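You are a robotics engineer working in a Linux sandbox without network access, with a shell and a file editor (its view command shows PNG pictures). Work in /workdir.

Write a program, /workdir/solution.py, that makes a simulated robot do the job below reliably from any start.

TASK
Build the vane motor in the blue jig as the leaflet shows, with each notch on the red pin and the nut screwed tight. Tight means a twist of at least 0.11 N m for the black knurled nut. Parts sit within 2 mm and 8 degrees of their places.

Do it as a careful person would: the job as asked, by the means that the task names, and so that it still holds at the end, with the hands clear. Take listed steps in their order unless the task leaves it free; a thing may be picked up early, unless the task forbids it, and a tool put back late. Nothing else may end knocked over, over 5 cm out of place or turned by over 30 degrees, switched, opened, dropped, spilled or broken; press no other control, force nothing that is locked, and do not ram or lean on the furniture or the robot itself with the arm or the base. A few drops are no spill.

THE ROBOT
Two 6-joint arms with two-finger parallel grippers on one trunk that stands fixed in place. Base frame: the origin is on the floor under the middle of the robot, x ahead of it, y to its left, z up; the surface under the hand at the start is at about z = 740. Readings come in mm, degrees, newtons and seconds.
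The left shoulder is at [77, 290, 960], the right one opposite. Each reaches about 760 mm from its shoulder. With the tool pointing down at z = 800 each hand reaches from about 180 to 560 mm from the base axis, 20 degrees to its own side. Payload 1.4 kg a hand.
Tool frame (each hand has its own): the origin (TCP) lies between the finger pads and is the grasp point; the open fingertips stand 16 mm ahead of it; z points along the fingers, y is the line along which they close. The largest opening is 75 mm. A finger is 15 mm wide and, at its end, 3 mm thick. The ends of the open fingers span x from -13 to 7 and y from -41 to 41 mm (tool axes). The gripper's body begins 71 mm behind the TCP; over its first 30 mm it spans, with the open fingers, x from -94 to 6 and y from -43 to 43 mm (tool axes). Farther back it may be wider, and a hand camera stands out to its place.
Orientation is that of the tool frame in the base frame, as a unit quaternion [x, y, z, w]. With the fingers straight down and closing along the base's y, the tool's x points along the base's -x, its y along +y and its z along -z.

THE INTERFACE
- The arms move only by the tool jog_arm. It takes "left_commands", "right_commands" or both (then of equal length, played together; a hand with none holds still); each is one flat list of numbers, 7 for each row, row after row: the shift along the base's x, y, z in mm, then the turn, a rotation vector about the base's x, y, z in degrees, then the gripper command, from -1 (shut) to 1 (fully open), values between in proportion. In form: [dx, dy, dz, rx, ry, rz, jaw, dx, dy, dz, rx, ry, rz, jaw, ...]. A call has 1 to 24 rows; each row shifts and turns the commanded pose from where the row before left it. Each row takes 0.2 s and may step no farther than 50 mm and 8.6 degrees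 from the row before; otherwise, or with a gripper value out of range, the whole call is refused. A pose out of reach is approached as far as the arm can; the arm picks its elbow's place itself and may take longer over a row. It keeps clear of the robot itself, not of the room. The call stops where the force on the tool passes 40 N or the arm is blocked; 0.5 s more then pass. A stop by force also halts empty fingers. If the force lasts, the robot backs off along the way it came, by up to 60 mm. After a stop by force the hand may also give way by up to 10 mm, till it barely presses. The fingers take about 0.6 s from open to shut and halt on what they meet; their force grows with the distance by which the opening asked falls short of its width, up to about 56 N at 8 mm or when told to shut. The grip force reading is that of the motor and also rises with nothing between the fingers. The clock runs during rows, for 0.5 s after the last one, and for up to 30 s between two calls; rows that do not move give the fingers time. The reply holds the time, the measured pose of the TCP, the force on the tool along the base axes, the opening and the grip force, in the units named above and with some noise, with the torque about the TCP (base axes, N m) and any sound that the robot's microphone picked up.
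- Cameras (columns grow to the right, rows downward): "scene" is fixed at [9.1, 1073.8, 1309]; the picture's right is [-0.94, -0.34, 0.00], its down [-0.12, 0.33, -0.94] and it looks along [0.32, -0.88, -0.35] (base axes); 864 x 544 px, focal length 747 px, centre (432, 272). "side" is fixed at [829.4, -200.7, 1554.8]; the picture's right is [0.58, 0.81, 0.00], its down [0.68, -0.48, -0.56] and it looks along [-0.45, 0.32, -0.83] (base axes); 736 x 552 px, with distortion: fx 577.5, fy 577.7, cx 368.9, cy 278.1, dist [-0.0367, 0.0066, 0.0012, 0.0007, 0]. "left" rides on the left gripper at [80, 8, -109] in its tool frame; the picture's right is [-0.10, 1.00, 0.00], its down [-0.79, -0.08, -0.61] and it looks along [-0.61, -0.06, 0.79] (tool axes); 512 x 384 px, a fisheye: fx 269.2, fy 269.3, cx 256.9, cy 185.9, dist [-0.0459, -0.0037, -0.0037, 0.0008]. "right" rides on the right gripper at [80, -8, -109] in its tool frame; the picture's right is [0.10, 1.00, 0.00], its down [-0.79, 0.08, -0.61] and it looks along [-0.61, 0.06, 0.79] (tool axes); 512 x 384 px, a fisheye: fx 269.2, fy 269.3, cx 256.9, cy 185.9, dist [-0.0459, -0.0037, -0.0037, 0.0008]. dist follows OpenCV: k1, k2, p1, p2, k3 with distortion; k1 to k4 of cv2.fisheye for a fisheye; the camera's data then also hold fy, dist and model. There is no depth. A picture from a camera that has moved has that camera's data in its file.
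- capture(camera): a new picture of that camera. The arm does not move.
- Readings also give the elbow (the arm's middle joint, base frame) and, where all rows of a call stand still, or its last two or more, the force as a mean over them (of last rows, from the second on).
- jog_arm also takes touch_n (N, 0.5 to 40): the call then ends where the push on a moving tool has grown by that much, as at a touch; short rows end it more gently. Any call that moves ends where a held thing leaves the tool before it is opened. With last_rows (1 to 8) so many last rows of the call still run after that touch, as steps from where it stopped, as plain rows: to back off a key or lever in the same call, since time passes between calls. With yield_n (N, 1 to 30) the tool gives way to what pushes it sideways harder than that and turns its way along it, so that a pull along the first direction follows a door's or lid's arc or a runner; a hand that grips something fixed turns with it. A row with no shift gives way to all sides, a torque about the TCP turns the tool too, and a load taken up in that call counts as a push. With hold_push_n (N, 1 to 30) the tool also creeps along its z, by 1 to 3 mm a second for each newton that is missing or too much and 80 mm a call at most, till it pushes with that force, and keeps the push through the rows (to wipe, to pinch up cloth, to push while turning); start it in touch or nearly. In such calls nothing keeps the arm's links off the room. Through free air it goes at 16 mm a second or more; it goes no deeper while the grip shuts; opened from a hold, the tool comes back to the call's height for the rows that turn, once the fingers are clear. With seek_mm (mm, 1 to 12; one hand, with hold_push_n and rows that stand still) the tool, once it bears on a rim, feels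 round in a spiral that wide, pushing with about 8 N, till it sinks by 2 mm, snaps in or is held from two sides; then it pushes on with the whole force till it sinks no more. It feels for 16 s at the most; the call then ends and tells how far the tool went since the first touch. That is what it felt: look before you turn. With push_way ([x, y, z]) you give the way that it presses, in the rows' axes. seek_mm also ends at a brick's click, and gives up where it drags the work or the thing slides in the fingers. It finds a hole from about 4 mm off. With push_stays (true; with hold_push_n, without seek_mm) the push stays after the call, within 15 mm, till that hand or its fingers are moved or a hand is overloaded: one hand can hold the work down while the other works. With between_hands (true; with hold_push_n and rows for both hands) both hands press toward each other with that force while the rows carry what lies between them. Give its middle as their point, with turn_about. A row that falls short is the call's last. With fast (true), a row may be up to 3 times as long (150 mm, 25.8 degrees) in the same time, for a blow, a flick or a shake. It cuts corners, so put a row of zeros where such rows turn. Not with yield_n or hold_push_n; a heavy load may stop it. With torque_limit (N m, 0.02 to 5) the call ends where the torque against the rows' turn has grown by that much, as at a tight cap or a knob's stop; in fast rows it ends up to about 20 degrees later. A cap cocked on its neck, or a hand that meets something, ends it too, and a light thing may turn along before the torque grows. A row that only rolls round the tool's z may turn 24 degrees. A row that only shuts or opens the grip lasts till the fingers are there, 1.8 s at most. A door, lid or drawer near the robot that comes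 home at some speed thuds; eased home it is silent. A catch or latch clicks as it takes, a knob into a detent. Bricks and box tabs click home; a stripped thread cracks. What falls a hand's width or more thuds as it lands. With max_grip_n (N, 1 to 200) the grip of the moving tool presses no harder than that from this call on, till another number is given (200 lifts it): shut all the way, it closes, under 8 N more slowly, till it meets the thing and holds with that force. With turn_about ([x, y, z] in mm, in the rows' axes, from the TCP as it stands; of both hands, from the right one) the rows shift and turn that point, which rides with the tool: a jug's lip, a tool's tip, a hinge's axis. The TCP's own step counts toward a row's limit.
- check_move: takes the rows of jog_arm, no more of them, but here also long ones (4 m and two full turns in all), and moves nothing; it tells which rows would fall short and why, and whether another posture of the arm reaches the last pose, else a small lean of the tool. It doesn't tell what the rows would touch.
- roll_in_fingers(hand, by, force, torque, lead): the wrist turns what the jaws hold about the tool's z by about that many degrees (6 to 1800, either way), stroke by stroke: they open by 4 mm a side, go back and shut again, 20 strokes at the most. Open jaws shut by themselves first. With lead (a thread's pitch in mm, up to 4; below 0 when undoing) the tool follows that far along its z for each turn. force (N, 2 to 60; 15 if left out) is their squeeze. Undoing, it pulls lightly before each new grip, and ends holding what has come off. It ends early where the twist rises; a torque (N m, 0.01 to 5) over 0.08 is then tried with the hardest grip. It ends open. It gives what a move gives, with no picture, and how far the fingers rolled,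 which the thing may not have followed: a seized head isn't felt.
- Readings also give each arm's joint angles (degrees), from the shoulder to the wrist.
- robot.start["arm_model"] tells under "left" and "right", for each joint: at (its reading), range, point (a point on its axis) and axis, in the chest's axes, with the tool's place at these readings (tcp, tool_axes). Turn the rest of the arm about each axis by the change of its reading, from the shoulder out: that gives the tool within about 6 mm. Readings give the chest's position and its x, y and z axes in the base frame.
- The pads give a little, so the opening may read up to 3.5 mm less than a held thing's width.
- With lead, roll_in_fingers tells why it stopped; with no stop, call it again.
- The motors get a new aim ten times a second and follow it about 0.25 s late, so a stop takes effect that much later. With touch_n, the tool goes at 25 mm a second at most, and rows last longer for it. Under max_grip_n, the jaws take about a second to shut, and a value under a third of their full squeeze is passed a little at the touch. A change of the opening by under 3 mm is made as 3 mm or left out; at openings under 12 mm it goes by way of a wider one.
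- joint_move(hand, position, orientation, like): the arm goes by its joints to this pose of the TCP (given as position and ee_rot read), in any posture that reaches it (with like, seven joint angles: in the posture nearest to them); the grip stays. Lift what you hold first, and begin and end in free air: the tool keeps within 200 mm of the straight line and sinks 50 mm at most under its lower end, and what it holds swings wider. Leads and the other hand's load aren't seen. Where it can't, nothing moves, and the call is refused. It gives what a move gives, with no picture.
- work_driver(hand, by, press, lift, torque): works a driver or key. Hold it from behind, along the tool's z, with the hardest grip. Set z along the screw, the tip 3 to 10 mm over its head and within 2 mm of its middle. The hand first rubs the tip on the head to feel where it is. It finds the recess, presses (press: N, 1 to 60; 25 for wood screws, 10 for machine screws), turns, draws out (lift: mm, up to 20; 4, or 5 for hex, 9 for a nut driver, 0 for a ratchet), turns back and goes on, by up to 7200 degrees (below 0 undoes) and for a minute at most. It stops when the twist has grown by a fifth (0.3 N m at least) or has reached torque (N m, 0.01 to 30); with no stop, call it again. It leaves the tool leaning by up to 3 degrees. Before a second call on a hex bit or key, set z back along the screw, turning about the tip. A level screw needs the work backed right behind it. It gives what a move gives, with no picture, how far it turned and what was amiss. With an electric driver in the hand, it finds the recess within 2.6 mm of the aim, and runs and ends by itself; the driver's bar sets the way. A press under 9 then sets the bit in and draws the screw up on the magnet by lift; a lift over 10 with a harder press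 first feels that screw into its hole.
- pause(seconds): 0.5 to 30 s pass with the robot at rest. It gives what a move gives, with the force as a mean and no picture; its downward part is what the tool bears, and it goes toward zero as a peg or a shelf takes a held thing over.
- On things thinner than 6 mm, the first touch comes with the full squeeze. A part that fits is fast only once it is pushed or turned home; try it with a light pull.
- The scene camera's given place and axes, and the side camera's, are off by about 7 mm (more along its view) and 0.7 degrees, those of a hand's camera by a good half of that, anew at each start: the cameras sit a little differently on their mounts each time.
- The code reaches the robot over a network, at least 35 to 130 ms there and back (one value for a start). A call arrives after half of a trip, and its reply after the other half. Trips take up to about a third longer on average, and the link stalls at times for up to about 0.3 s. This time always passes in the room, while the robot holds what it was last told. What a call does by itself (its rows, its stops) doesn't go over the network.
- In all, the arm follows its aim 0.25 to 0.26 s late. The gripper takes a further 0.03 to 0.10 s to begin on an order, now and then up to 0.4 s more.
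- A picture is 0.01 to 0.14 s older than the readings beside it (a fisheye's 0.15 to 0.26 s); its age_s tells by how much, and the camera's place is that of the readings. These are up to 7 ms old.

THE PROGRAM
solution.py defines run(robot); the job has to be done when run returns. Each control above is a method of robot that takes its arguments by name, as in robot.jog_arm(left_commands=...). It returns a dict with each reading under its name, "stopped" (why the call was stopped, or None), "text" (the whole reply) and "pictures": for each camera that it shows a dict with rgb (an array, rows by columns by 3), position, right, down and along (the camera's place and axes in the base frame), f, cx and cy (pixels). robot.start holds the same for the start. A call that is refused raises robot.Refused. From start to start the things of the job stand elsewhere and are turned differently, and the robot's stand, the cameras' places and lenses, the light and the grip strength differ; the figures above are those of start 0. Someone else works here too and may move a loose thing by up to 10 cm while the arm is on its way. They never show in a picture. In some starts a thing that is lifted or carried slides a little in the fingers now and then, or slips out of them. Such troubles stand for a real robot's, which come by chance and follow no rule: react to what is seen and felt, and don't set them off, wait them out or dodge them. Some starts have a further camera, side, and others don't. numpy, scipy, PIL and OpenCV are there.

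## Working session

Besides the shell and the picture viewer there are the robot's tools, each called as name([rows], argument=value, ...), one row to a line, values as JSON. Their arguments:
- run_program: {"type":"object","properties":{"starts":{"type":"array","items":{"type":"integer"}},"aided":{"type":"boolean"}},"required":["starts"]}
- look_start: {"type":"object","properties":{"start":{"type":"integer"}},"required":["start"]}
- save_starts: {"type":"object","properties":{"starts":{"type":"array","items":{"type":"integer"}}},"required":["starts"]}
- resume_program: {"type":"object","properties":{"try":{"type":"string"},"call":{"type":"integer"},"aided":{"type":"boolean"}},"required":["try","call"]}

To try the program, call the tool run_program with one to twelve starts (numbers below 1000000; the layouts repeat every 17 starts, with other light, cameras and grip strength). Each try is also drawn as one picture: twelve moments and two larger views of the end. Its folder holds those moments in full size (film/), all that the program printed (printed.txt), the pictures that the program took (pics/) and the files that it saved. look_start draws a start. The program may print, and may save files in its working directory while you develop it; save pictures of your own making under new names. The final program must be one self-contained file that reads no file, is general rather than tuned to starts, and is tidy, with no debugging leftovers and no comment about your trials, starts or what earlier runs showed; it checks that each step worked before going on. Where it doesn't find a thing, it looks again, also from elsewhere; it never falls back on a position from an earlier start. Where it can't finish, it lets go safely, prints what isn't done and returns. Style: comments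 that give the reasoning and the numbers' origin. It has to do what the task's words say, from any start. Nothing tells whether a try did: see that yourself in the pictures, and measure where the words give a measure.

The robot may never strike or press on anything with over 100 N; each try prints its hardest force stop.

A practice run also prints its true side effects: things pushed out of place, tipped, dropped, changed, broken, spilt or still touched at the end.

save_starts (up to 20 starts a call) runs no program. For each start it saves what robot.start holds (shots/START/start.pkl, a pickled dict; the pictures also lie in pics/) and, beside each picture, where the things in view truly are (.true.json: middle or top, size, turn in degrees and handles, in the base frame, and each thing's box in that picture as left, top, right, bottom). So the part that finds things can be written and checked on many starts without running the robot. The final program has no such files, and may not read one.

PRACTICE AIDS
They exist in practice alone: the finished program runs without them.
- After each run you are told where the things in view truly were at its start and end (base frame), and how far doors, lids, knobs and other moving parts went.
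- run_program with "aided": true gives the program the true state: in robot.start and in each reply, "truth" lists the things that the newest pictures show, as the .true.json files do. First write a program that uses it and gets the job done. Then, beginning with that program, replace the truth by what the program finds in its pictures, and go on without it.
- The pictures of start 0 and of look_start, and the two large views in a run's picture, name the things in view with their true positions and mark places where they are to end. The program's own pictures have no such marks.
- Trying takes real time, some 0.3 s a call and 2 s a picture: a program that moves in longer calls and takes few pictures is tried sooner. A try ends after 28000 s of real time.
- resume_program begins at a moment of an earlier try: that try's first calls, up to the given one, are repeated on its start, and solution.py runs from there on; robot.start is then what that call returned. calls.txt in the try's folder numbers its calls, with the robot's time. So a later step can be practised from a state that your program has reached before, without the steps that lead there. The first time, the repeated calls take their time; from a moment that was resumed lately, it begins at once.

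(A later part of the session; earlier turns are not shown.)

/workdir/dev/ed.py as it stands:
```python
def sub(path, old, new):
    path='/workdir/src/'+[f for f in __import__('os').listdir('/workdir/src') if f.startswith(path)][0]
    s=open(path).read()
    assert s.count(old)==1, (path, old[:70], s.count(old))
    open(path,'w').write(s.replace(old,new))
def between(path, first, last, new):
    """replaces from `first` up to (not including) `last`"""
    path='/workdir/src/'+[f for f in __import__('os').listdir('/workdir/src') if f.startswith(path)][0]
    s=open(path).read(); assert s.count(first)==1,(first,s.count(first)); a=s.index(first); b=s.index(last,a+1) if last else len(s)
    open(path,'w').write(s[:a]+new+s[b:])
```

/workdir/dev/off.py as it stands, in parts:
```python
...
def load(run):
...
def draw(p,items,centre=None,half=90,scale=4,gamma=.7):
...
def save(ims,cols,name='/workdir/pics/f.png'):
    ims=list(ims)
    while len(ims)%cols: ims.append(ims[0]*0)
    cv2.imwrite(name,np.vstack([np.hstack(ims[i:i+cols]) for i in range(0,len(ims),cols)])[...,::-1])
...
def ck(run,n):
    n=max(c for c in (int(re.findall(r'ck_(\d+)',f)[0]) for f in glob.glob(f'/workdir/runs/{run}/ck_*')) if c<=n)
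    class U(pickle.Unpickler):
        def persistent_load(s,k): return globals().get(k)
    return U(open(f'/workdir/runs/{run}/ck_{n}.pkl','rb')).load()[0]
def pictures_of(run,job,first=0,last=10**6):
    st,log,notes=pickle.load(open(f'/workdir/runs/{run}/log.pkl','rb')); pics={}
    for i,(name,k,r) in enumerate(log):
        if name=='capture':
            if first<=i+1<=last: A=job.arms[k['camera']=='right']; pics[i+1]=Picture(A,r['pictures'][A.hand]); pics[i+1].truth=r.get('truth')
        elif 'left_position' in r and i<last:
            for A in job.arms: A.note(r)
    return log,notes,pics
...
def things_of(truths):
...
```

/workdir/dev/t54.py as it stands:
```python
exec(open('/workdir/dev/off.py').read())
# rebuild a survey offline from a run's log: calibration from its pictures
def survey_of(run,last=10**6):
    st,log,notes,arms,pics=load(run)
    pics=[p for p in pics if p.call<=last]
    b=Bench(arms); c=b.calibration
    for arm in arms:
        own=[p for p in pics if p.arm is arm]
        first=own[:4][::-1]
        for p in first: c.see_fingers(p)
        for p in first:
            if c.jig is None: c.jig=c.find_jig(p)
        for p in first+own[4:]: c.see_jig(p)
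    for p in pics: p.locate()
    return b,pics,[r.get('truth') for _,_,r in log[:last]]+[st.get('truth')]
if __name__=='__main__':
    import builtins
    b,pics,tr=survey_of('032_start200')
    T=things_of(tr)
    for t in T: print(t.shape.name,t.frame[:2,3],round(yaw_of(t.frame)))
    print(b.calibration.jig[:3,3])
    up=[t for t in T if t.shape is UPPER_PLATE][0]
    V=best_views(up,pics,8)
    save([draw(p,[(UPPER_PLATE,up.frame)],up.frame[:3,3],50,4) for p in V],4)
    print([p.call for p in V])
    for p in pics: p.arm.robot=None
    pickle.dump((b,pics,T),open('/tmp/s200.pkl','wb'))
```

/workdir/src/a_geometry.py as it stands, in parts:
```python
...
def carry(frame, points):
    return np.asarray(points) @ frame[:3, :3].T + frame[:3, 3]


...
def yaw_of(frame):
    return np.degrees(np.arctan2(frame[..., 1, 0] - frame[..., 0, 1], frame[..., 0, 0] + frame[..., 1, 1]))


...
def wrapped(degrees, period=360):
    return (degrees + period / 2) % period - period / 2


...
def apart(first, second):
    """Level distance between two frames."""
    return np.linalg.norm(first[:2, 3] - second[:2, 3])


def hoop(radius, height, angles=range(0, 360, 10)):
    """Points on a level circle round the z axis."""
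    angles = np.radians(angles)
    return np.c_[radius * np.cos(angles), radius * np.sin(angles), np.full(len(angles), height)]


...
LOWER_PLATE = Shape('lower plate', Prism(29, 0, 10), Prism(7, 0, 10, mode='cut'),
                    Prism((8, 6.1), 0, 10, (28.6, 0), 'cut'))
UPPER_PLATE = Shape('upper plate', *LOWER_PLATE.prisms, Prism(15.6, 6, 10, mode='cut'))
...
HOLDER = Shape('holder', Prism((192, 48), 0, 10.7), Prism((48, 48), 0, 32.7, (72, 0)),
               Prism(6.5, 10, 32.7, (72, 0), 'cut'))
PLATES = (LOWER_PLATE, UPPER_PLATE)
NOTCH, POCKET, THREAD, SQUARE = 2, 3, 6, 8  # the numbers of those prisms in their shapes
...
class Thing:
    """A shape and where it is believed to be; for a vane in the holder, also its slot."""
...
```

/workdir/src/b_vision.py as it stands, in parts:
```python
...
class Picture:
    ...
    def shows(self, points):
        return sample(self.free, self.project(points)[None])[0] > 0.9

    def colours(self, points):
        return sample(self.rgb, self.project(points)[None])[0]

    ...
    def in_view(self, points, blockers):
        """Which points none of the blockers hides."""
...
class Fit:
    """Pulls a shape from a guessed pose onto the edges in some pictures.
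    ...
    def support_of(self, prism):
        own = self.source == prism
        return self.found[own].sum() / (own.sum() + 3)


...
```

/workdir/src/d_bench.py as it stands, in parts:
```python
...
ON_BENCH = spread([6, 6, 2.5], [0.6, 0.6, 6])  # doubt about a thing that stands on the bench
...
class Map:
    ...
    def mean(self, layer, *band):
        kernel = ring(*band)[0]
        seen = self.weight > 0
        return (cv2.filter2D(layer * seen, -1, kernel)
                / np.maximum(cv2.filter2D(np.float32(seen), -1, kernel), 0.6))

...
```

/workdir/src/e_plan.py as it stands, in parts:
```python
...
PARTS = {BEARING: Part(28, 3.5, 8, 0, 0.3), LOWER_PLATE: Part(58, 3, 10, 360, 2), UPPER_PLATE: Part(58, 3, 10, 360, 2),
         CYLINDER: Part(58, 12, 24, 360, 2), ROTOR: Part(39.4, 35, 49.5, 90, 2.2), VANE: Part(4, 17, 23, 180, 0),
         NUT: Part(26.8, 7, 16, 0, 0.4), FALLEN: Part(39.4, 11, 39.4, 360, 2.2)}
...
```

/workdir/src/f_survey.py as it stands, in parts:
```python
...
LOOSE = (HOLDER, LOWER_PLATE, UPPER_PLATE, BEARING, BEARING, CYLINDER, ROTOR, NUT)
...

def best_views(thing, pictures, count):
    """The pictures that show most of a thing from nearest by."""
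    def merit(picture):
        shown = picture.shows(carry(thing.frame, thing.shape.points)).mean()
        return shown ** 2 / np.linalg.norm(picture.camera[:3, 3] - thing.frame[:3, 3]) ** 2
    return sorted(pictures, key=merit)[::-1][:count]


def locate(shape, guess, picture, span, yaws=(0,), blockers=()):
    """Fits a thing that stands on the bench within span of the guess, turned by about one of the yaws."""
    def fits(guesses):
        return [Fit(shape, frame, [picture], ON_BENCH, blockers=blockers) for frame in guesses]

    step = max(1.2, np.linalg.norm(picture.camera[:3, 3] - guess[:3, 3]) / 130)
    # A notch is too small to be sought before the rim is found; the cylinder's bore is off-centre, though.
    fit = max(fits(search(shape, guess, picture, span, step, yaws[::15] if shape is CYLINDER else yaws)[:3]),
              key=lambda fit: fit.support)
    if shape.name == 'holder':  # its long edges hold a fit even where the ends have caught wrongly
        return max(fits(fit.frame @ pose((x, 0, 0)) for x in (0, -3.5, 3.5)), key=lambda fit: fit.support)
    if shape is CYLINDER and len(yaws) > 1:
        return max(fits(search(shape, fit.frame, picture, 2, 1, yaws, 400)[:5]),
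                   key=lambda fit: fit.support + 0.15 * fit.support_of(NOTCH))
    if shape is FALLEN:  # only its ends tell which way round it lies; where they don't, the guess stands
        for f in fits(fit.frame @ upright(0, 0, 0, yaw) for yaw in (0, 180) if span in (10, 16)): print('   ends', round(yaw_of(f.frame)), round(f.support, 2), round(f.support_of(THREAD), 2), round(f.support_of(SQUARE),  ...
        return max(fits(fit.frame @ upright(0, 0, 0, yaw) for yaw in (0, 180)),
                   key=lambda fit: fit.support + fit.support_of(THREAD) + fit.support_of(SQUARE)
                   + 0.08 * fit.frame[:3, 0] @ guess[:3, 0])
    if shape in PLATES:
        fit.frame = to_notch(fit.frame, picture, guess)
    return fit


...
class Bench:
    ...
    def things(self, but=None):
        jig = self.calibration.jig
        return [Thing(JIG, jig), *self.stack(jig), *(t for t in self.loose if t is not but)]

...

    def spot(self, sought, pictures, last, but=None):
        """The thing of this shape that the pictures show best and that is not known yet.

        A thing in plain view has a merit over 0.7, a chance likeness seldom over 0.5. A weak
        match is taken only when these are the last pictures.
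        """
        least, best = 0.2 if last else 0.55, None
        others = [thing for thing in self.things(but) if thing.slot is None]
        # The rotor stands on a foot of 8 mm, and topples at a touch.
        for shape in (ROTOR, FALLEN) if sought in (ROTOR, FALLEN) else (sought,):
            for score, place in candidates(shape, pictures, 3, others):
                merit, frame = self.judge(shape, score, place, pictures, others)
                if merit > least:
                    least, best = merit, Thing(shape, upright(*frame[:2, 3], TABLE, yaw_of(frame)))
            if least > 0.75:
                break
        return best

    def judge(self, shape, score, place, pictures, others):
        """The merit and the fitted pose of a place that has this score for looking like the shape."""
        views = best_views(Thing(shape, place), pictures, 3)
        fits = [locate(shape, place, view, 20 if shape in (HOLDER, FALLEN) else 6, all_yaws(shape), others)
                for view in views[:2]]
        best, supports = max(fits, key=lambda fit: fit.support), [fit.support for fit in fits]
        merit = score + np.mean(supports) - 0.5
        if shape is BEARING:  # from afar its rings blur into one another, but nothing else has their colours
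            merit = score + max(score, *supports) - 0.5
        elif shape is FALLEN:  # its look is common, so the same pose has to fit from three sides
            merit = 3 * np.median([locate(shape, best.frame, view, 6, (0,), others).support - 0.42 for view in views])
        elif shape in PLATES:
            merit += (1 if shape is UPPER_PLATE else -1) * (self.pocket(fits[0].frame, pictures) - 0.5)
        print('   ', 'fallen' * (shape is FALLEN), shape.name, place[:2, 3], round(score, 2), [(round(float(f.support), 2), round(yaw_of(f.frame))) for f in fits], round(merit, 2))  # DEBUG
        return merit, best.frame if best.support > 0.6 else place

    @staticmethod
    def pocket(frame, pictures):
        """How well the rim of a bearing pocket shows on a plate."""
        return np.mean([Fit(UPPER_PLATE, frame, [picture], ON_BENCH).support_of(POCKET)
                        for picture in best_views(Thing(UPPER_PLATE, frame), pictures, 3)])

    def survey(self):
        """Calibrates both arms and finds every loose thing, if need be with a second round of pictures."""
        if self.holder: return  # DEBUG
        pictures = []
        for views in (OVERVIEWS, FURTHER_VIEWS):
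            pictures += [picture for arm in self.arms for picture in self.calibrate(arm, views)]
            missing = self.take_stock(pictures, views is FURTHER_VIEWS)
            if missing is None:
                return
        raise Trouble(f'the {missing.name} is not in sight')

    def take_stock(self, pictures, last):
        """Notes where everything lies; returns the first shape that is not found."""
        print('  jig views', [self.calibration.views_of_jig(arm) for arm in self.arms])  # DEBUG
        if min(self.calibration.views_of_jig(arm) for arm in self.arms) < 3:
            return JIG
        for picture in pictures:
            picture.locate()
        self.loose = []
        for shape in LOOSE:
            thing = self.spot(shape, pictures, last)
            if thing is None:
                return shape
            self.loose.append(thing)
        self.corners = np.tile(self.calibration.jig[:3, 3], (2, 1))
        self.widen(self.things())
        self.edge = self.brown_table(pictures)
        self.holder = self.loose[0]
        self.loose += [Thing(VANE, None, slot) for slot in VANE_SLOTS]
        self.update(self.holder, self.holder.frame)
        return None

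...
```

View /workdir/pics/f.png

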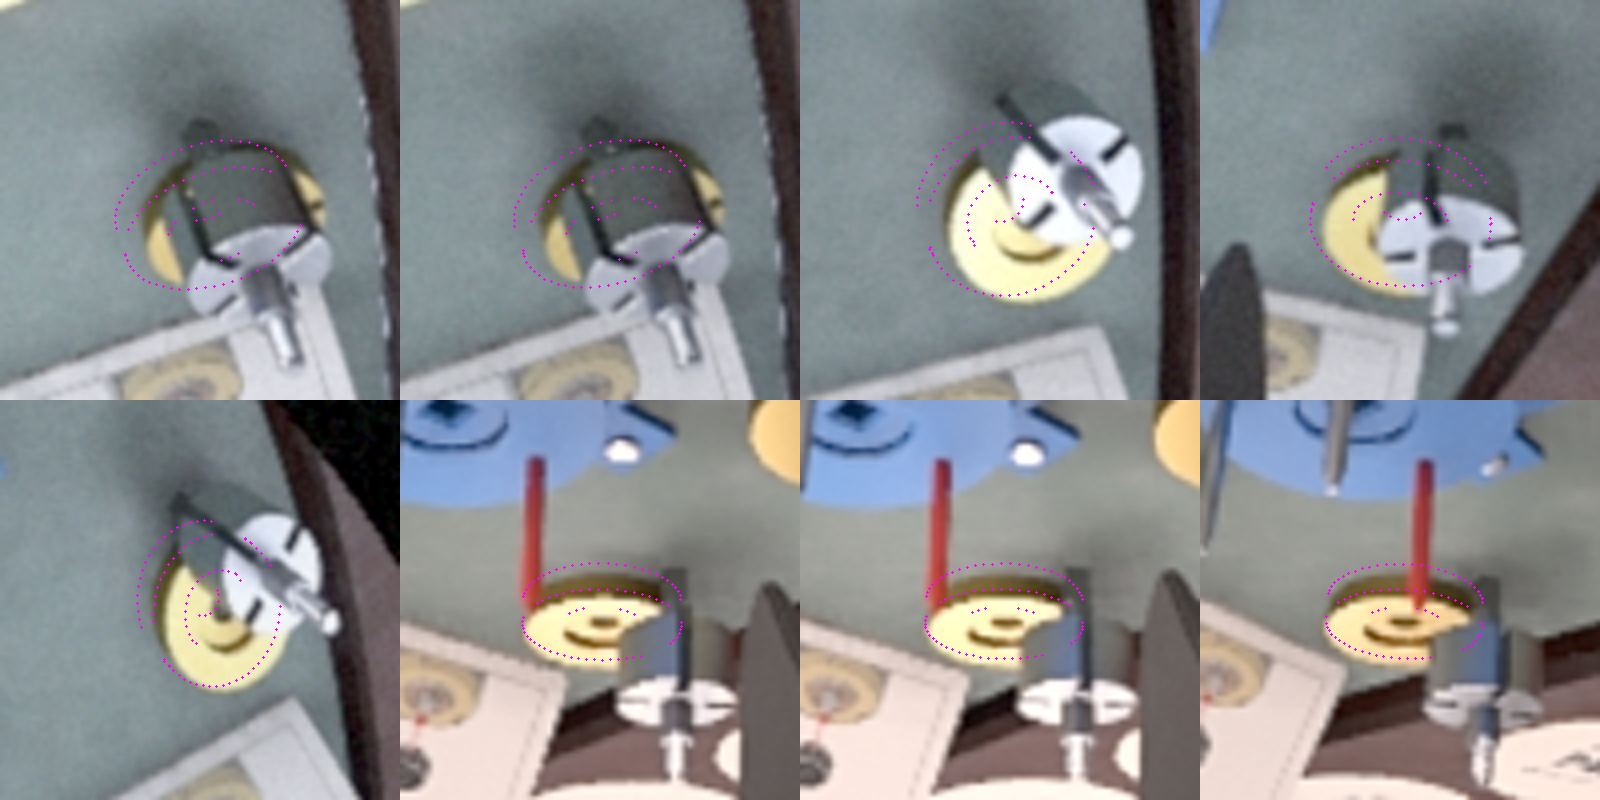

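```bash
cd /workdir && rm -rf src_bak12 && cp -r src src_bak12 && cat > /tmp/e1.py <<'EOF'
exec(open('/workdir/dev/ed.py').read())
between('f','def best_views(','def locate(','''def best_views(thing, pictures, blockers):
    """The three pictures that show most of a thing from nearest by."""
    def merit(picture):
        points = carry(thing.frame, thing.shape.points[::10])
        shown = (picture.shows(points) & picture.in_view(points, blockers)).mean()
        return shown ** 2 / np.linalg.norm(picture.camera[:3, 3] - thing.frame[:3, 3]) ** 2
    return sorted(pictures, key=merit)[::-1][:3]


''')
sub('f','''    def spot(self, sought, pictures, last, but=None):
        """The thing of this shape that the pictures show best and that is not known yet.

        A thing in plain view has a merit over 0.7, a chance likeness seldom over 0.5. A weak
        match is taken only when these are the last pictures.
        """
        least, best = 0.2 if last else 0.55, None
''','''    def spot(self, sought, pictures, weak, but=None):
        """The thing of this shape that the pictures show best and that is not known yet.

        A thing in plain view has a merit over 0.7, a chance likeness seldom over 0.5.
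        So a weak match is only for when no more pictures are to come.
        """
        least, best = 0.15 if weak else 0.55, None
''')
sub('f','views = best_views(Thing(shape, place), pictures, 3)','views = best_views(Thing(shape, place), pictures, others)')
sub('f','''        elif shape in PLATES:
            merit += (1 if shape is UPPER_PLATE else -1) * (self.pocket(fits[0].frame, pictures) - 0.5)
''','')
between('f','    @staticmethod\n    def pocket(','    def survey(','''    def pocket(self, plate, pictures):
        """How well the rim of a bearing pocket shows on a plate."""
        others = self.things(plate)
        return np.mean([Fit(UPPER_PLATE, plate.frame, [picture], ON_BENCH, blockers=others).support_of(POCKET)
                        for picture in best_views(plate, pictures, others)])

''')
sub('f','''        self.loose = []
        for shape in LOOSE:
            thing = self.spot(shape, pictures, last)
            if thing is None:
                return shape
            self.loose.append(thing)
''','''        self.loose, missing = [], list(LOOSE)
        for weak in (False, last):  # a half-hidden thing may show only when its neighbours are known
            for shape in list(missing):
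                if thing := self.spot(shape, pictures, weak):
                    self.loose.append(thing)
                    missing.remove(shape)
        if missing:
            return missing[0]
        plates = [thing for thing in self.loose if thing.shape in PLATES]
        print('   pockets', [round(self.pocket(plate, pictures), 2) for plate in plates])  # DEBUG
        for plate, shape in zip(sorted(plates, key=lambda plate: self.pocket(plate, pictures)), PLATES):
            plate.shape = shape
''')
sub('f','self.holder = self.loose[0]','self.holder = next(thing for thing in self.loose if thing.shape is HOLDER)')
EOF
python3 /tmp/e1.py && cat > dev/t55.py <<'EOF'
exec(open('/workdir/dev/off.py').read())
import builtins,os
V=len(sys.argv)>2 and sys.argv[2]=='v'
out=[]
def print(*a,**k):
    if a[0] in('   pockets',) or V and a[0] not in('   notch','   cal'): out.append(' '.join(map(str,a)))
runs=sys.argv[1].split(',')
for run in runs:
    st,log,notes=pickle.load(open(f'/workdir/runs/{run}/log.pkl','rb'))
    cks=sorted(int(re.findall(r'ck_(\d+)',f)[0]) for f in glob.glob(f'/workdir/runs/{run}/ck_*'))
    if cks:
        job=ck(run,cks[0]); b=job.bench; log,notes,pics=pictures_of(run,job,0,cks[0]); pics=list(pics.values())
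        T=things_of([st.get('truth')]+[r.get('truth') for _,_,r in log[:cks[0]]])
    else:
        b,pics,T=pickle.load(open('/tmp/s200.pkl','rb')) if False else (None,None,None)
        src=open('/workdir/dev/t54.py').read().split("if __name__")[0].split('\n',1)[1]; exec(src)
        b,pics,tr=survey_of(run); T=things_of(tr)
    out.clear(); t0=time.time()
    m=b.take_stock(pics[:16],False); n=16
    if m is not None and len(pics)>16: m=b.take_stock(pics,True); n=len(pics)
    errs=[]
    for t in b.loose:
        if t.slot is None:
            e=min(((apart(t.frame,o.frame),wrapped(yaw_of(t.frame)-yaw_of(o.frame),360 if t.shape is HOLDER else PARTS[t.shape].period or 1)) for o in T if o.shape is t.shape),default=(99,0))
            if e[0]>9 or abs(e[1])>12: errs.append((t.shape.name,round(e[0]),round(e[1])))
    builtins.print(run,n,len(pics),m and m.name,errs,('\n' if V else ' ').join(out),round(time.time()-t0),flush=True)
EOF
python3 dev/t55.py 032_start200 v
```

```text
032_start200 16 32 None [('upper plate', 6, -16)]   jig views [15, 14]
     holder [458.5  35.5] 0.54 [(0.98, 1), (0.99, 1)] 1.03
     holder [383.5  37. ] 0.52 [(0.97, -179), (0.46, -179)] 0.73
     holder [628.  37.] 0.27 [(0.56, 93), (0.49, 123)] 0.3
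     lower plate [401.5 250. ] 0.73 [(0.87, 102), (0.87, 102)] 1.1
     lower plate [544.  278.5] 0.32 [(0.44, -143), (0.6, -164)] 0.34
     lower plate [257.5 352. ] 0.12 [(0.53, -15), (0.36, -35)] 0.07
     upper plate [544.  278.5] 0.32 [(0.44, -142), (0.63, -165)] 0.35
     upper plate [257.5 352. ] 0.12 [(0.51, 0), (0.38, -38)] 0.06
     bearing [532.  101.5] 0.81 [(0.91, 0), (0.66, 0)] 1.22
     bearing [290.5   4. ] 0.76 [(0.94, 0), (0.93, 0)] 1.2
     bearing [427.  212.5] 0.23 [(0.32, 0), (0.43, 0)] 0.15
     bearing [290.5   4. ] 0.76 [(0.94, 0), (0.93, 0)] 1.2
     bearing [427.  212.5] 0.23 [(0.32, 0), (0.43, 0)] 0.15
     bearing [427.   95.5] 0.22 [(0.25, 0), (0.36, 0)] 0.08
     cylinder [335.5 146.5] 0.74 [(0.97, -118), (0.95, -118)] 1.19
     cylinder [614.5 -92. ] 0.23 [(0.37, -128), (0.42, -144)] 0.12
     cylinder [523. 148.] 0.23 [(0.37, -127), (0.34, -129)] 0.08
     rotor [503.5 280. ] 0.49 [(0.9, 37), (0.83, 36)] 0.85
     rotor [514.  107.5] 0.26 [(0.42, 59), (0.27, 8)] 0.11
     rotor [ 191.5 -147.5] 0.25 [(0.2, 54), (0.36, 34)] 0.03
     nut [542.5 155.5] 0.66 [(0.8, 0), (0.88, 0)] 1.0
     nut [620.5 116.5] 0.2 [(0.44, 0), (0.35, 0)] 0.1
     nut [620.5 -54.5] 0.2 [(0.55, 0), (0.48, 0)] 0.22
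     upper plate [544.  278.5] 0.32 [(0.91, 74), (0.87, 170)] 0.71
     upper plate [257.5 352. ] 0.12 [(0.51, 0), (0.38, -38)] 0.06
   pockets [np.float64(0.17), np.float64(0.5)] 40
```

```bash
cd /workdir && A=$(ls runs | grep -E "^03[02]_|^029_" | grep -v start200 | awk 'NR%2==0' | paste -sd,); B=$(ls runs | grep -E "^03[02]_|^029_" | grep -v start200 | awk 'NR%2==1' | paste -sd,); export OMP_NUM_THREADS=1 OPENBLAS_NUM_THREADS=1; python3 dev/t55.py $A > /tmp/a.txt 2>&1 & python3 dev/t55.py $B > /tmp/b.txt 2>&1; wait; cat /tmp/a.txt /tmp/b.txt | sed 's/np.float64//g'
```

```text
Still running in the background as job /tmp/bash_jobs.1000/a7c6e8971622 (pid 10437).
```

```bash
cd /workdir; cat /tmp/bash_jobs.1000/a7c6e8971622/rc 2>/dev/null; cat /tmp/a.txt /tmp/b.txt | sed 's/np.float64//g' | cut -c1-220; ps aux | grep t55 | head
```

```text
0
029_start165 16 18 None [('holder', 13, 2), ('lower plate', 12, 2), ('upper plate', 13, 2), ('bearing', 10, 0), ('cylinder', 16, 4), ('rotor', 11, 2), ('nut', 18, 0)]    pockets [(0.14), (0.72)] 46
029_start168 16 18 None [('holder', 24, 1), ('lower plate', 16, 1), ('upper plate', 20, 2), ('bearing', 19, 0), ('bearing', 24, 0), ('cylinder', 16, 0), ('rotor', 22, 1), ('nut', 22, 0)]    pockets [(0.13), (0.74)] 40
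029_start176 16 17 None [('holder', 20, -179), ('lower plate', 13, 1), ('upper plate', 14, 2), ('bearing', 14, 0), ('cylinder', 13, -1), ('rotor', 10, 2), ('nut', 14, 0)]    pockets [(0.09), (0.67)] 37
030_start170 16 16 None [('holder', 10, 0), ('lower plate', 11, -1), ('upper plate', 9, -39), ('bearing', 10, 0), ('nut', 10, 0)]    pockets [(0.1), (0.61)] 38
030_start177 16 18 None [('holder', 12, -1), ('lower plate', 12, -1), ('upper plate', 11, -1), ('bearing', 11, 0), ('bearing', 13, 0), ('cylinder', 12, 6), ('rotor', 11, 1), ('nut', 11, 0)]    pockets [(0.06), (0.91)] 40
030_start180 16 20 None []    pockets [(0.39), (0.57)] 42
030_start191 16 18 None [('holder', 21, 1), ('upper plate', 31, 2), ('lower plate', 26, 2), ('bearing', 25, 0), ('bearing', 16, 0), ('cylinder', 18, -5), ('rotor', 22, 2), ('nut', 15, 0)]    pockets [(0.91), (0.35)] 48
032_start202 16 18 None [('holder', 19, 1), ('lower plate', 15, 1), ('upper plate', 18, 2), ('bearing', 18, 0), ('bearing', 21, 0), ('cylinder', 16, -10), ('rotor', 20, 1), ('nut', 21, 0)]    pockets [(0.11), (0.64)] 43
032_start204 16 16 None [('lower plate', 12, 0), ('upper plate', 10, -39), ('cylinder', 9, 0), ('rotor', 9, 2), ('nut', 11, 0)]    pockets [(0.1), (0.67)] 40
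032_start206 20 20 None []    pockets [(0.76), (0.03)] 97
032_start208 16 18 None [('holder', 19, 1), ('lower plate', 25, 1), ('upper plate', 31, 1), ('bearing', 25, 0), ('bearing', 15, 0), ('cylinder', 21, 3), ('rotor', 21, 2), ('nut', 15, 0)]    pockets [(0.21), (0.67)] 37
032_start210 16 18 None [('holder', 13, 1), ('lower plate', 15, 1), ('upper plate', 15, 2), ('bearing', 14, 0), ('bearing', 9, 0), ('cylinder', 14, -2), ('rotor', 11, 1), ('nut', 15, 0)]    pockets [(0.1), (0.66)] 43
029_start162 16 17 None [('holder', 11, 1), ('lower plate', 13, 1), ('upper plate', 9, 1), ('cylinder', 11, 0)]    pockets [(0.08), (0.86)] 46
029_start167 16 17 None []    pockets [(0.22), (0.78)] 43
029_start174 36 36 None [('holder', 19, 1), ('lower plate', 22, 2), ('upper plate', 27, 2), ('bearing', 22, 0), ('bearing', 14, 0), ('cylinder', 14, -4), ('rotor', 99, 0), ('nut', 10, 0)]    pockets [(0.07), (0.91)] 144
030_start169 16 19 None [('holder', 21, 1), ('lower plate', 29, -91), ('upper plate', 33, 2), ('bearing', 25, 0), ('bearing', 21, 0), ('cylinder', 28, 2), ('rotor', 18, 2), ('nut', 25, 0)]    pockets [(0.07), (0.52)] 45
030_start175 16 17 None [('holder', 11, 0), ('upper plate', 15, 2), ('lower plate', 13, 1), ('bearing', 11, 0), ('bearing', 11, 0), ('cylinder', 15, 0), ('rotor', 10, 0), ('nut', 11, 0)]    pockets [(0.78), (0.11)] 41
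030_start178 16 17 None [('holder', 12, 2), ('lower plate', 13, 1), ('upper plate', 15, 1), ('bearing', 12, 0), ('bearing', 10, 0), ('cylinder', 13, 2), ('rotor', 9, 1)]    pockets [(0.04), (0.69)] 39
030_start182 16 17 None [('lower plate', 10, -89), ('upper plate', 11, 2), ('cylinder', 12, 3), ('nut', 14, 0)]    pockets [(0.07), (0.85)] 38
032_start201 16 17 None [('lower plate', 4, -94)]    pockets [(0.1), (0.77)] 43
032_start203 16 18 None [('holder', 21, 2), ('lower plate', 27, -91), ('upper plate', 30, 1), ('bearing', 24, 0), ('bearing', 21, 0), ('cylinder', 28, 2), ('rotor', 19, 2), ('nut', 24, 0)]    pockets [(0.0), (0.8)] 41
032_start205 16 18 None [('upper plate', 10, 2), ('bearing', 11, 0)]    pockets [(0.8), (0.03)] 40
032_start207 16 16 None [('upper plate', 8, -91)]    pockets [(0.01), (0.77)] 40
032_start209 16 17 None [('holder', 12, 0), ('lower plate', 13, 1), ('upper plate', 12, 1), ('bearing', 11, 0), ('bearing', 9, 0), ('cylinder', 15, 1), ('rotor', 10, 0), ('nut', 9, 0)]    pockets [(0.07), (0.76)] 45
032_start211 16 19 None [('holder', 11, -1), ('lower plate', 12, -1), ('upper plate', 11, 0), ('bearing', 12, 0), ('bearing', 14, 0), ('cylinder', 13, 3), ('rotor', 10, -1), ('nut', 12, 0)]    pockets [(0.07), (0.88)] 36
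agent    10480  0.0  0.0   4320  2648 ?        S    09:44   0:00 grep t55
```

```bash
cd /workdir && export OMP_NUM_THREADS=1 OPENBLAS_NUM_THREADS=1; (python3 dev/t55.py 029_start176 v | grep -E "holder|start" > /tmp/a.txt) & (python3 dev/t55.py 030_start180 v | grep -E "plate|pock" > /tmp/b.txt); wait; cat /tmp/a.txt /tmp/b.txt | cut -c1-200; grep -E "^ +holder" runs/029_start176/trace.txt; grep -hE "^ +holder" runs/03[02]_start*/trace.txt | cut -c1-90 | head -80
```

```text
029_start176 16 17 None [('holder', 20, -179), ('lower plate', 13, 1), ('upper plate', 14, 2), ('bearing', 14, 0), ('cylinder', 13, -1), ('rotor', 10, 2), ('nut', 14, 0)]   jig views [7, 7]
     holder [458.5 -65. ] 0.58 [(0.7, 175), (0.64, -5)] 0.75
     holder [709. -38.] 0.43 [(0.46, 175), (0.47, 142)] 0.39
     holder [379. -53.] 0.42 [(0.73, 176), (0.89, 176)] 0.73
     lower plate [568.  149.5] 0.78 [(0.88, -141), (0.86, -140)] 1.15
     lower plate [362.5 115. ] 0.78 [(0.94, 97), (0.92, 97)] 1.21
     lower plate [262.  197.5] 0.15 [(0.52, -142), (0.11, 0)] -0.03
     upper plate [568.  149.5] 0.78 [(0.91, -141), (0.8, -140)] 1.14
     upper plate [262.  197.5] 0.15 [(0.49, -141), (0.18, 0)] -0.01
     upper plate [311.5 196. ] 0.13 [(0.44, 0), (0.38, -31)] 0.04
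   pockets [np.float64(0.39), np.float64(0.57)] 38
    holder [454.  -63.5] 0.57 [(np.float64(0.94), -6), (np.float64(0.99), -5)] 1.04
    holder [680.5 -44. ] 0.46 [(np.float64(0.55), -89), (np.float64(0.51), -89)] 0.48
    holder [377.5 -53. ] 0.41 [(np.float64(0.55), 175), (np.float64(0.73), 176)] 0.55
    holder [371.5  -6.5] 0.56 [(np.float64(0.97), 11), (np.float64(0.92), 10)] 1.0
    holder [302.5 -18.5] 0.51 [(np.float64(0.58), -170), (np.float64(0.63), -170)] 0.61
    holder [587.5  70. ] 0.28 [(np.float64(0.61), 6), (np.float64(0.42), 145)] 0.3
    holder [514. -50.] 0.48 [(np.float64(0.98), -12), (np.float64(0.94), -12)] 0.94
    holder [697.   35.5] 0.45 [(np.float64(0.49), -1), (np.float64(0.46), 10)] 0.42
    holder [646.  -21.5] 0.45 [(np.float64(0.49), 79), (np.float64(0.57), 78)] 0.48
    holder [431.5  -8. ] 0.53 [(np.float64(0.98), 15), (np.float64(0.98), 14)] 1.01
    holder [362.5 -24.5] 0.46 [(np.float64(0.88), -166), (np.float64(0.67), -166)] 0.74
    holder [604. 145.] 0.32 [(np.float64(0.27), 35), (np.float64(0.6), 31)] 0.26
    holder [488.5 -75.5] 0.5 [(np.float64(0.96), -12), (np.float64(0.98), -13)] 0.98
    holder [410.5 -57.5] 0.43 [(np.float64(0.63), 169), (np.float64(0.7), 169)] 0.6
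    holder [ 607. -134.] 0.34 [(np.float64(0.47), -90), (np.float64(0.39), -104)] 0.26
    holder [472.  -24.5] 0.46 [(np.float64(0.96), -14), (np.float64(0.97), -14)] 0.92
    holder [404.5  -5. ] 0.33 [(np.float64(0.6), 166), (np.float64(0.43), -14)] 0.35
    holder [605.5  -6.5] 0.28 [(np.float64(0.46), -87), (np.float64(0.47), -89)] 0.24
    holder [ 440.5 -125. ] 0.5 [(np.float64(0.97), 9), (np.float64(0.97), 9)] 0.97
    holder [650.5 -80. ] 0.3 [(np.float64(0.42), -90), (np.float64(0.64), -90)] 0.32
    holder [ 511. -122.] 0.27 [(np.float64(0.56), 6), (np.float64(0.39), -81)] 0.25
    holder [484.  19.] 0.43 [(np.float64(0.96), 6), (np.float64(0.98), 6)] 0.9
    holder [742.  248.5] 0.33 [(np.float64(0.52), -154), (np.float64(0.54), 180)] 0.36
    holder [755.5  76. ] 0.33 [(np.float64(0.49), -166), (np.float64(0.39), 130)] 0.27
    holder [337. -26.] 0.7 [(np.float64(0.98), -6), (np.float64(0.93), -5)] 1.16
    holder [266.5 -20. ] 0.36 [(np.float64(0.69), 174), (np.float64(0.77), 174)] 0.59
    holder [503.5 139. ] 0.35 [(np.float64(0.53), 96), (np.float64(0.62), 90)] 0.42
     holder [457.   35.5] 0.55 [(0.98, 1), (0.98, 1)] 1.03
     holder [383.5  37. ] 0.52 [(0.51, -179), (0.97, -179)] 0.76
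     holder [628.  37.] 0.27 [(0.56, 92), (0.52, -88)] 0.31
     holder [461.5  34. ] 0.56 [(0.98, 1), (0.98, 1)] 1.04
     holder [385.  37.] 0.5 [(0.7, -180), (0.48, -179)] 0.59
     holder [670.   50.5] 0.26 [(0.63, 1), (0.66, 6)] 0.4
     holder [497.5 -14. ] 0.47 [(0.97, 15), (0.95, 15)] 0.93
     holder [574.   -0.5] 0.38 [(0.57, -169), (0.62, 15)] 0.48
     holder [430.  -33.5] 0.37 [(0.66, -165), (0.63, -164)] 0.52
     holder [494.5  -9.5] 0.48 [(0.88, 12), (0.97, 13)] 0.91
     holder [425.5 -23. ] 0.38 [(0.57, -167), (0.97, -167)] 0.64
     holder [632.5 119.5] 0.31 [(0.38, -88), (0.52, 91)] 0.26
     holder [374.5  -6.5] 0.59 [(0.93, 10), (0.99, 11)] 1.04
     holder [304.  -15.5] 0.47 [(0.66, -171), (0.65, -170)] 0.63
     holder [587.5  70. ] 0.33 [(0.6, 5), (0.51, -25)] 0.38
     holder [464.5 -39.5] 0.49 [(0.69, -11), (0.91, 168)] 0.79
     holder [538. -59.] 0.45 [(0.97, -12), (0.97, -12)] 0.92
     holder [ 649.  -117.5] 0.42 [(0.48, -8), (0.46, 3)] 0.39
     holder [520.  -24.5] 0.49 [(0.98, -1), (0.98, -1)] 0.97
     holder [449.5 -20. ] 0.43 [(0.97, 179), (0.61, 180)] 0.72
     holder [694.   7.] 0.38 [(0.54, 90), (0.57, 90)] 0.44
     holder [ 422.5 -176. ] 0.39 [(0.89, 161), (0.6, 161)] 0.64
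     holder [ 497.5 -206. ] 0.36 [(0.98, -19), (0.74, -19)] 0.72
     holder [ 547. -263.] 0.26 [(0.42, 35), (0.4, 161)] 0.17
     holder [ 446.5 -168.5] 0.54 [(0.97, 3), (0.99, 2)] 1.02
     holder [ 376.  -168.5] 0.37 [(0.96, -177), (0.86, -177)] 0.78
     holder [638.5  62.5] 0.32 [(0.55, -91), (0.44, -95)] 0.32
     holder [329.5 -21.5] 0.64 [(0.98, -6), (0.95, -6)] 1.11
     holder [259. -23.] 0.28 [(0.65, 174), (0.91, 174)] 0.56
     holder [547.  155.5] 0.25 [(0.43, -39), (0.53, 175)] 0.23
     holder [431.5  -9.5] 0.57 [(0.97, 15), (0.98, 14)] 1.05
     holder [362.5 -23. ] 0.47 [(0.82, -166), (0.66, -166)] 0.72
     holder [611.5 137.5] 0.33 [(0.34, 10), (0.61, 22)] 0.31
     holder [442.  -63.5] 0.54 [(0.99, -6), (0.98, -6)] 1.02
     holder [371.5 -53. ] 0.47 [(0.61, 175), (0.64, 176)] 0.59
     holder [ 541.  -123.5] 0.27 [(0.58, -96), (0.32, 153)] 0.22
     holder [637.  158.5] 0.33 [(0.41, -90), (0.63, 89)] 0.35
     holder [683.5 -14. ] 0.33 [(0.59, -175), (0.5, 179)] 0.37
     holder [491.5 -74. ] 0.32 [(0.89, -12), (0.91, -13)] 0.72
```

```bash
cd /workdir && cat > dev/t56.py <<'EOF'
exec(open('/workdir/dev/off.py').read())
ims=[]
for run in sys.argv[1:]:
    cks=sorted(int(re.findall(r'ck_(\d+)',f)[0]) for f in glob.glob(f'/workdir/runs/{run}/ck_*'))
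    job=ck(run,cks[0]); b=job.bench; log,notes,pics=pictures_of(run,job,0,cks[0]); pics=list(pics.values())
    for plate in [t for t in b.loose if t.shape in PLATES]:
        others=b.things(plate)
        for p in best_views(plate,pics,others):
            f=Fit(UPPER_PLATE,plate.frame,[p],ON_BENCH,blockers=others)
            print(run,plate.shape.name,p.call,round(f.support,2),round(f.support_of(POCKET),2),(f.source==POCKET).sum())
            ims.append(draw(p,[(UPPER_PLATE,f.frame,others)],plate.frame[:3,3],45,3,1))
save(ims,6)
EOF
python3 dev/t56.py 030_start180 030_start191 032_start208
```

```text
Traceback (most recent call last):
  File "/workdir/dev/t56.py", line 10, in <module>
    print(run,plate.shape.name,p.call,round(f.support,2),round(f.support_of(POCKET),2),(f.source==POCKET).sum())
                               ^^^^^^
AttributeError: 'Picture' object has no attribute 'call'
```

View /workdir/pics/f.png

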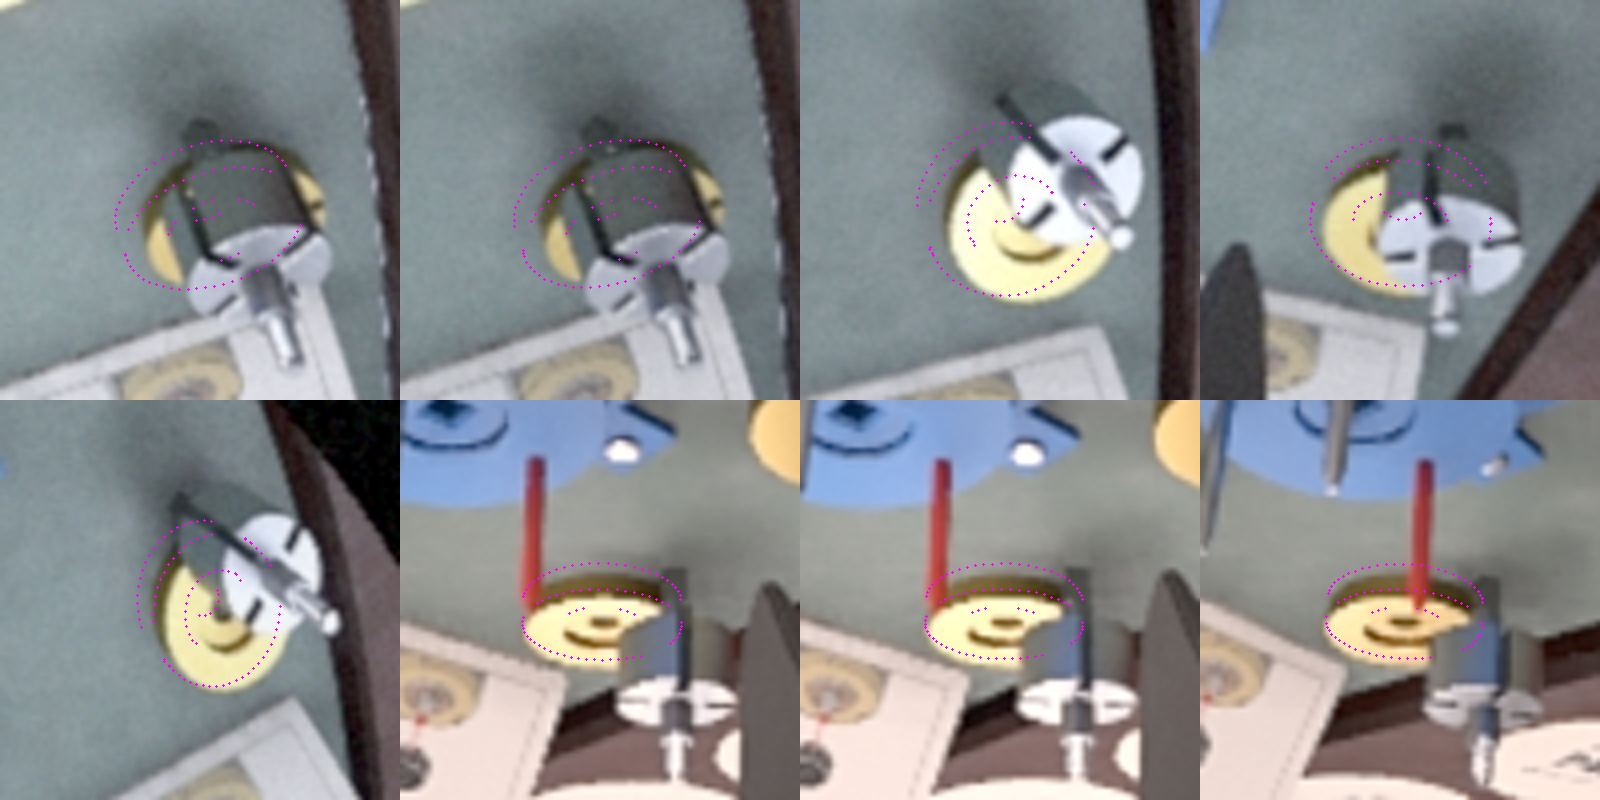

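```bash
cd /workdir && sed -i 's/,p.call,/,/' dev/t56.py && python3 dev/t56.py 030_start180 030_start191 032_start208
```

```text
030_start180 lower plate 0.78 0.29 56
030_start180 lower plate 0.78 0.32 57
030_start180 lower plate 0.8 0.34 55
030_start180 upper plate 0.91 0.76 47
030_start180 upper plate 0.82 0.48 39
030_start180 upper plate 0.82 0.43 44
030_start191 lower plate 0.76 0.3 58
030_start191 lower plate 0.77 0.36 44
030_start191 lower plate 0.71 0.28 89
030_start191 upper plate 0.94 0.92 36
030_start191 upper plate 0.95 0.92 36
030_start191 upper plate 0.96 0.92 35
032_start208 lower plate 0.74 0.19 56
032_start208 lower plate 0.72 0.34 44
032_start208 lower plate 0.62 0.12 49
032_start208 upper plate 0.9 0.72 36
032_start208 upper plate 0.89 0.67 36
032_start208 upper plate 0.93 0.84 52
```

View /workdir/pics/f.png

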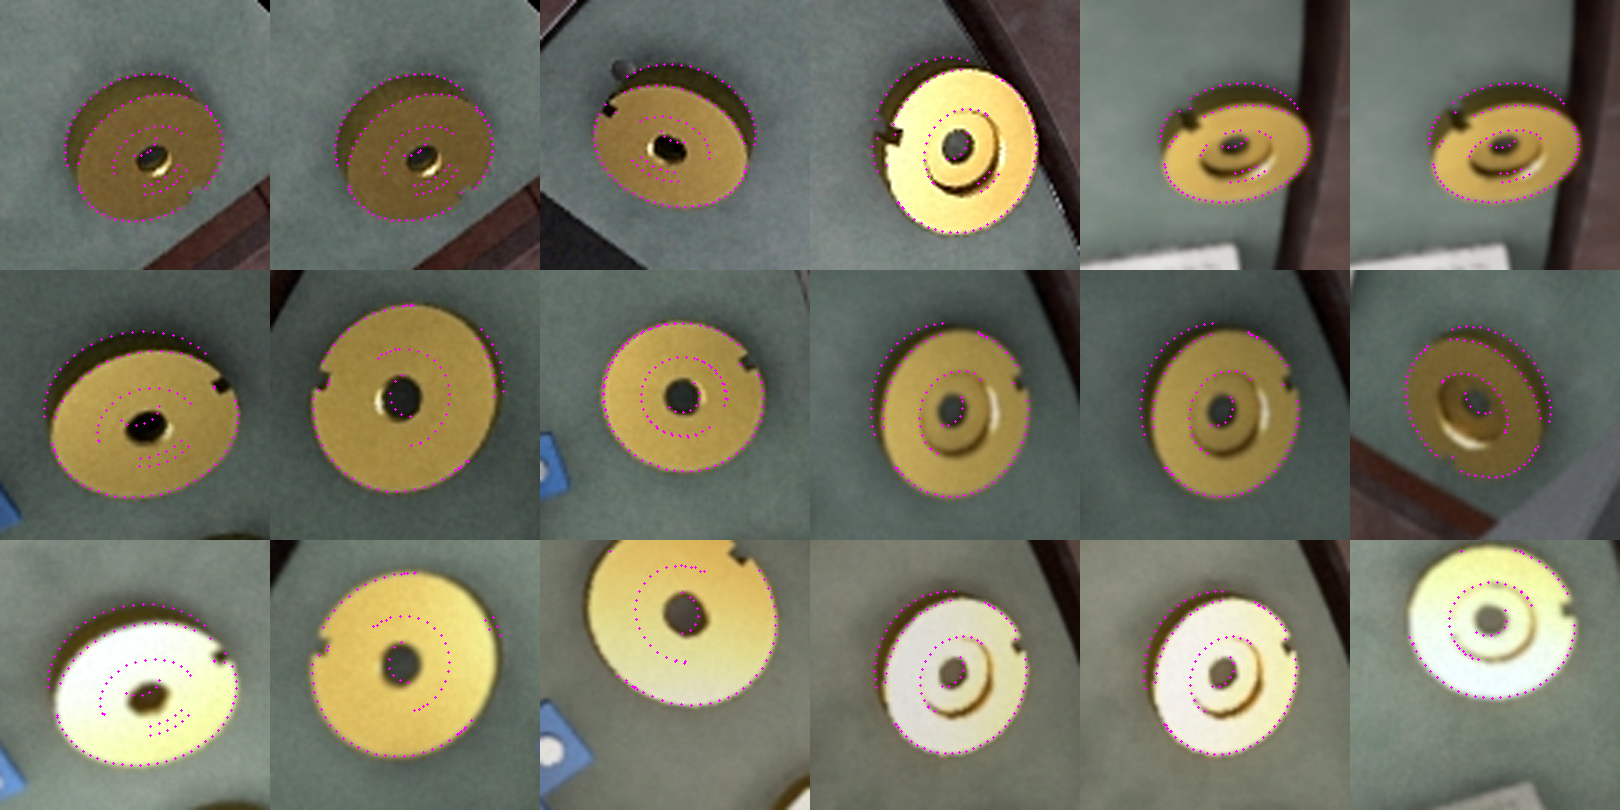

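```bash
cd /workdir && cat > dev/t57.py <<'EOF'
exec(open('/workdir/dev/off.py').read())
import builtins
def print(*a,**k): pass
for run in sys.argv[1].split(','):
    cks=sorted(int(re.findall(r'ck_(\d+)',f)[0]) for f in glob.glob(f'/workdir/runs/{run}/ck_*'))
    if not cks: continue
    job=ck(run,cks[0]); b=job.bench; log,notes,pics=pictures_of(run,job,0,cks[0]); pics=list(pics.values()); row=[]
    for plate in sorted([t for t in b.loose if t.shape in PLATES],key=lambda t:t.shape.name):
        others=b.things(plate); m=[]
        for p in best_views(plate,pics,others):
            fr=Fit(LOWER_PLATE,plate.frame,[p],ON_BENCH,blockers=others).frame
            rings=[carry(fr,hoop(r,10)) for r in range(11,19)]
            seen=np.all([p.shows(q)&p.in_view(q,others) for q in rings[::7]],axis=0)
            c=np.log([p.colours(q).mean(1)+10 for q in rings])
            ptp=np.ptp(c,axis=0)[seen]
            m.append([np.mean(ptp),np.median(ptp)] if len(ptp) else [0,0])
        row.append(np.r_[np.mean(m,0),np.median(m,0)])
    builtins.print(run,row[0],row[1],row[1]/row[0],flush=True)
EOF
A=$(ls runs | grep -E "^03[02]_|^02[689]_" | awk 'NR%2==0' | paste -sd,); B=$(ls runs | grep -E "^03[02]_|^02[689]_" | awk 'NR%2==1' | paste -sd,); export OMP_NUM_THREADS=1 OPENBLAS_NUM_THREADS=1; timeout 400 python3 dev/t57.py $A > /tmp/a.txt 2>&1 & timeout 400 python3 dev/t57.py $B > /tmp/b.txt 2>&1; wait; cat /tmp/a.txt /tmp/b.txt
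```

```text
026_start138 [0.02 0.01 0.02 0.02] [0.64 0.58 0.65 0.58] [42.1  41.41 34.51 38.  ]
026_start143 [0.03 0.03 0.03 0.02] [0.44 0.37 0.44 0.38] [15.13 13.52 16.93 15.67]
026_start149 [0.02 0.02 0.02 0.02] [0.53 0.49 0.55 0.4 ] [24.38 23.96 23.84 18.96]
028_start161 [0.03 0.03 0.04 0.03] [0.64 0.66 0.71 0.73] [19.43 20.71 20.23 23.16]
029_start165 [0.03 0.03 0.02 0.02] [0.41 0.37 0.42 0.38] [13.34 13.42 16.83 16.81]
029_start168 [0.03 0.03 0.03 0.03] [0.59 0.55 0.63 0.64] [16.81 16.42 19.32 21.12]
029_start176 [0.03 0.02 0.03 0.03] [0.69 0.57 0.67 0.58] [24.79 22.95 24.1  20.95]
030_start170 [0.02 0.02 0.02 0.02] [0.51 0.45 0.54 0.52] [21.97 22.44 23.06 23.39]
030_start177 [0.03 0.03 0.03 0.03] [0.5  0.4  0.46 0.39] [15.98 14.4  13.63 15.56]
030_start180 [0.05 0.05 0.05 0.05] [0.63 0.51 0.56 0.49] [12.96 10.98 11.41 10.45]
030_start191 [0.04 0.04 0.04 0.04] [0.38 0.32 0.39 0.33] [9.56 8.12 9.82 8.21]
032_start201 [0.03 0.03 0.03 0.03] [0.39 0.35 0.36 0.27] [12.72 13.   11.9  10.15]
032_start203 [0.02 0.02 0.02 0.02] [0.51 0.48 0.49 0.52] [25.19 24.98 24.5  25.63]
032_start205 [0.03 0.02 0.02 0.02] [0.47 0.49 0.35 0.35] [18.7  20.84 14.71 14.09]
032_start207 [0.02 0.02 0.02 0.02] [0.5  0.46 0.37 0.24] [28.32 26.58 17.68 11.09]
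032_start209 [0.05 0.04 0.05 0.04] [0.53 0.41 0.51 0.38] [10.44 10.17 10.86  8.95]
032_start211 [0.03 0.03 0.02 0.02] [0.4  0.38 0.36 0.33] [14.79 15.23 15.47 14.56]
026_start137 [0.02 0.02 0.02 0.02] [0.64 0.67 0.73 0.78] [33.56 37.04 37.05 43.94]
026_start140 [0.02 0.02 0.02 0.02] [0.32 0.22 0.31 0.2 ] [14.13 10.67 13.26  9.52]
026_start147 [0.03 0.03 0.03 0.03] [0.35 0.29 0.3  0.21] [12.29  9.82  8.92  6.04]
028_start154 [0.05 0.05 0.05 0.05] [0.47 0.48 0.41 0.42] [ 9.66 10.43  8.25  9.1 ]
028_start159 [0.03 0.03 0.03 0.03] [0.5  0.48 0.47 0.47] [15.49 15.11 15.07 15.52]
029_start162 [0.03 0.03 0.04 0.04] [0.35 0.28 0.35 0.27] [10.05  8.67  8.35  7.12]
029_start167 [0.04 0.03 0.04 0.04] [0.45 0.43 0.45 0.43] [12.53 12.41 11.44 10.94]
030_start169 [0.03 0.03 0.03 0.03] [0.51 0.56 0.57 0.63] [15.86 17.93 17.7  19.94]
030_start175 [0.05 0.04 0.05 0.04] [0.53 0.41 0.52 0.37] [10.02  9.3  10.86  8.54]
030_start178 [0.04 0.04 0.03 0.03] [0.41 0.34 0.32 0.24] [11.59  9.22 11.2   8.39]
030_start182 [0.04 0.03 0.04 0.03] [0.28 0.2  0.29 0.21] [7.83 7.16 7.11 7.5 ]
032_start202 [0.04 0.04 0.04 0.04] [0.47 0.43 0.55 0.48] [11.75 10.94 13.85 12.88]
032_start204 [0.02 0.02 0.02 0.02] [0.6  0.59 0.68 0.67] [26.16 28.84 30.15 41.36]
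032_start206 [0.02 0.01 0.01 0.01] [0.57 0.43 0.54 0.38] [34.79 28.91 44.84 37.27]
032_start208 [0.03 0.02 0.03 0.03] [0.34 0.25 0.4  0.26] [13.2  10.27 14.21  9.79]
032_start210 [0.03 0.03 0.03 0.03] [0.59 0.6  0.59 0.61] [18.23 19.92 19.   18.21]
```

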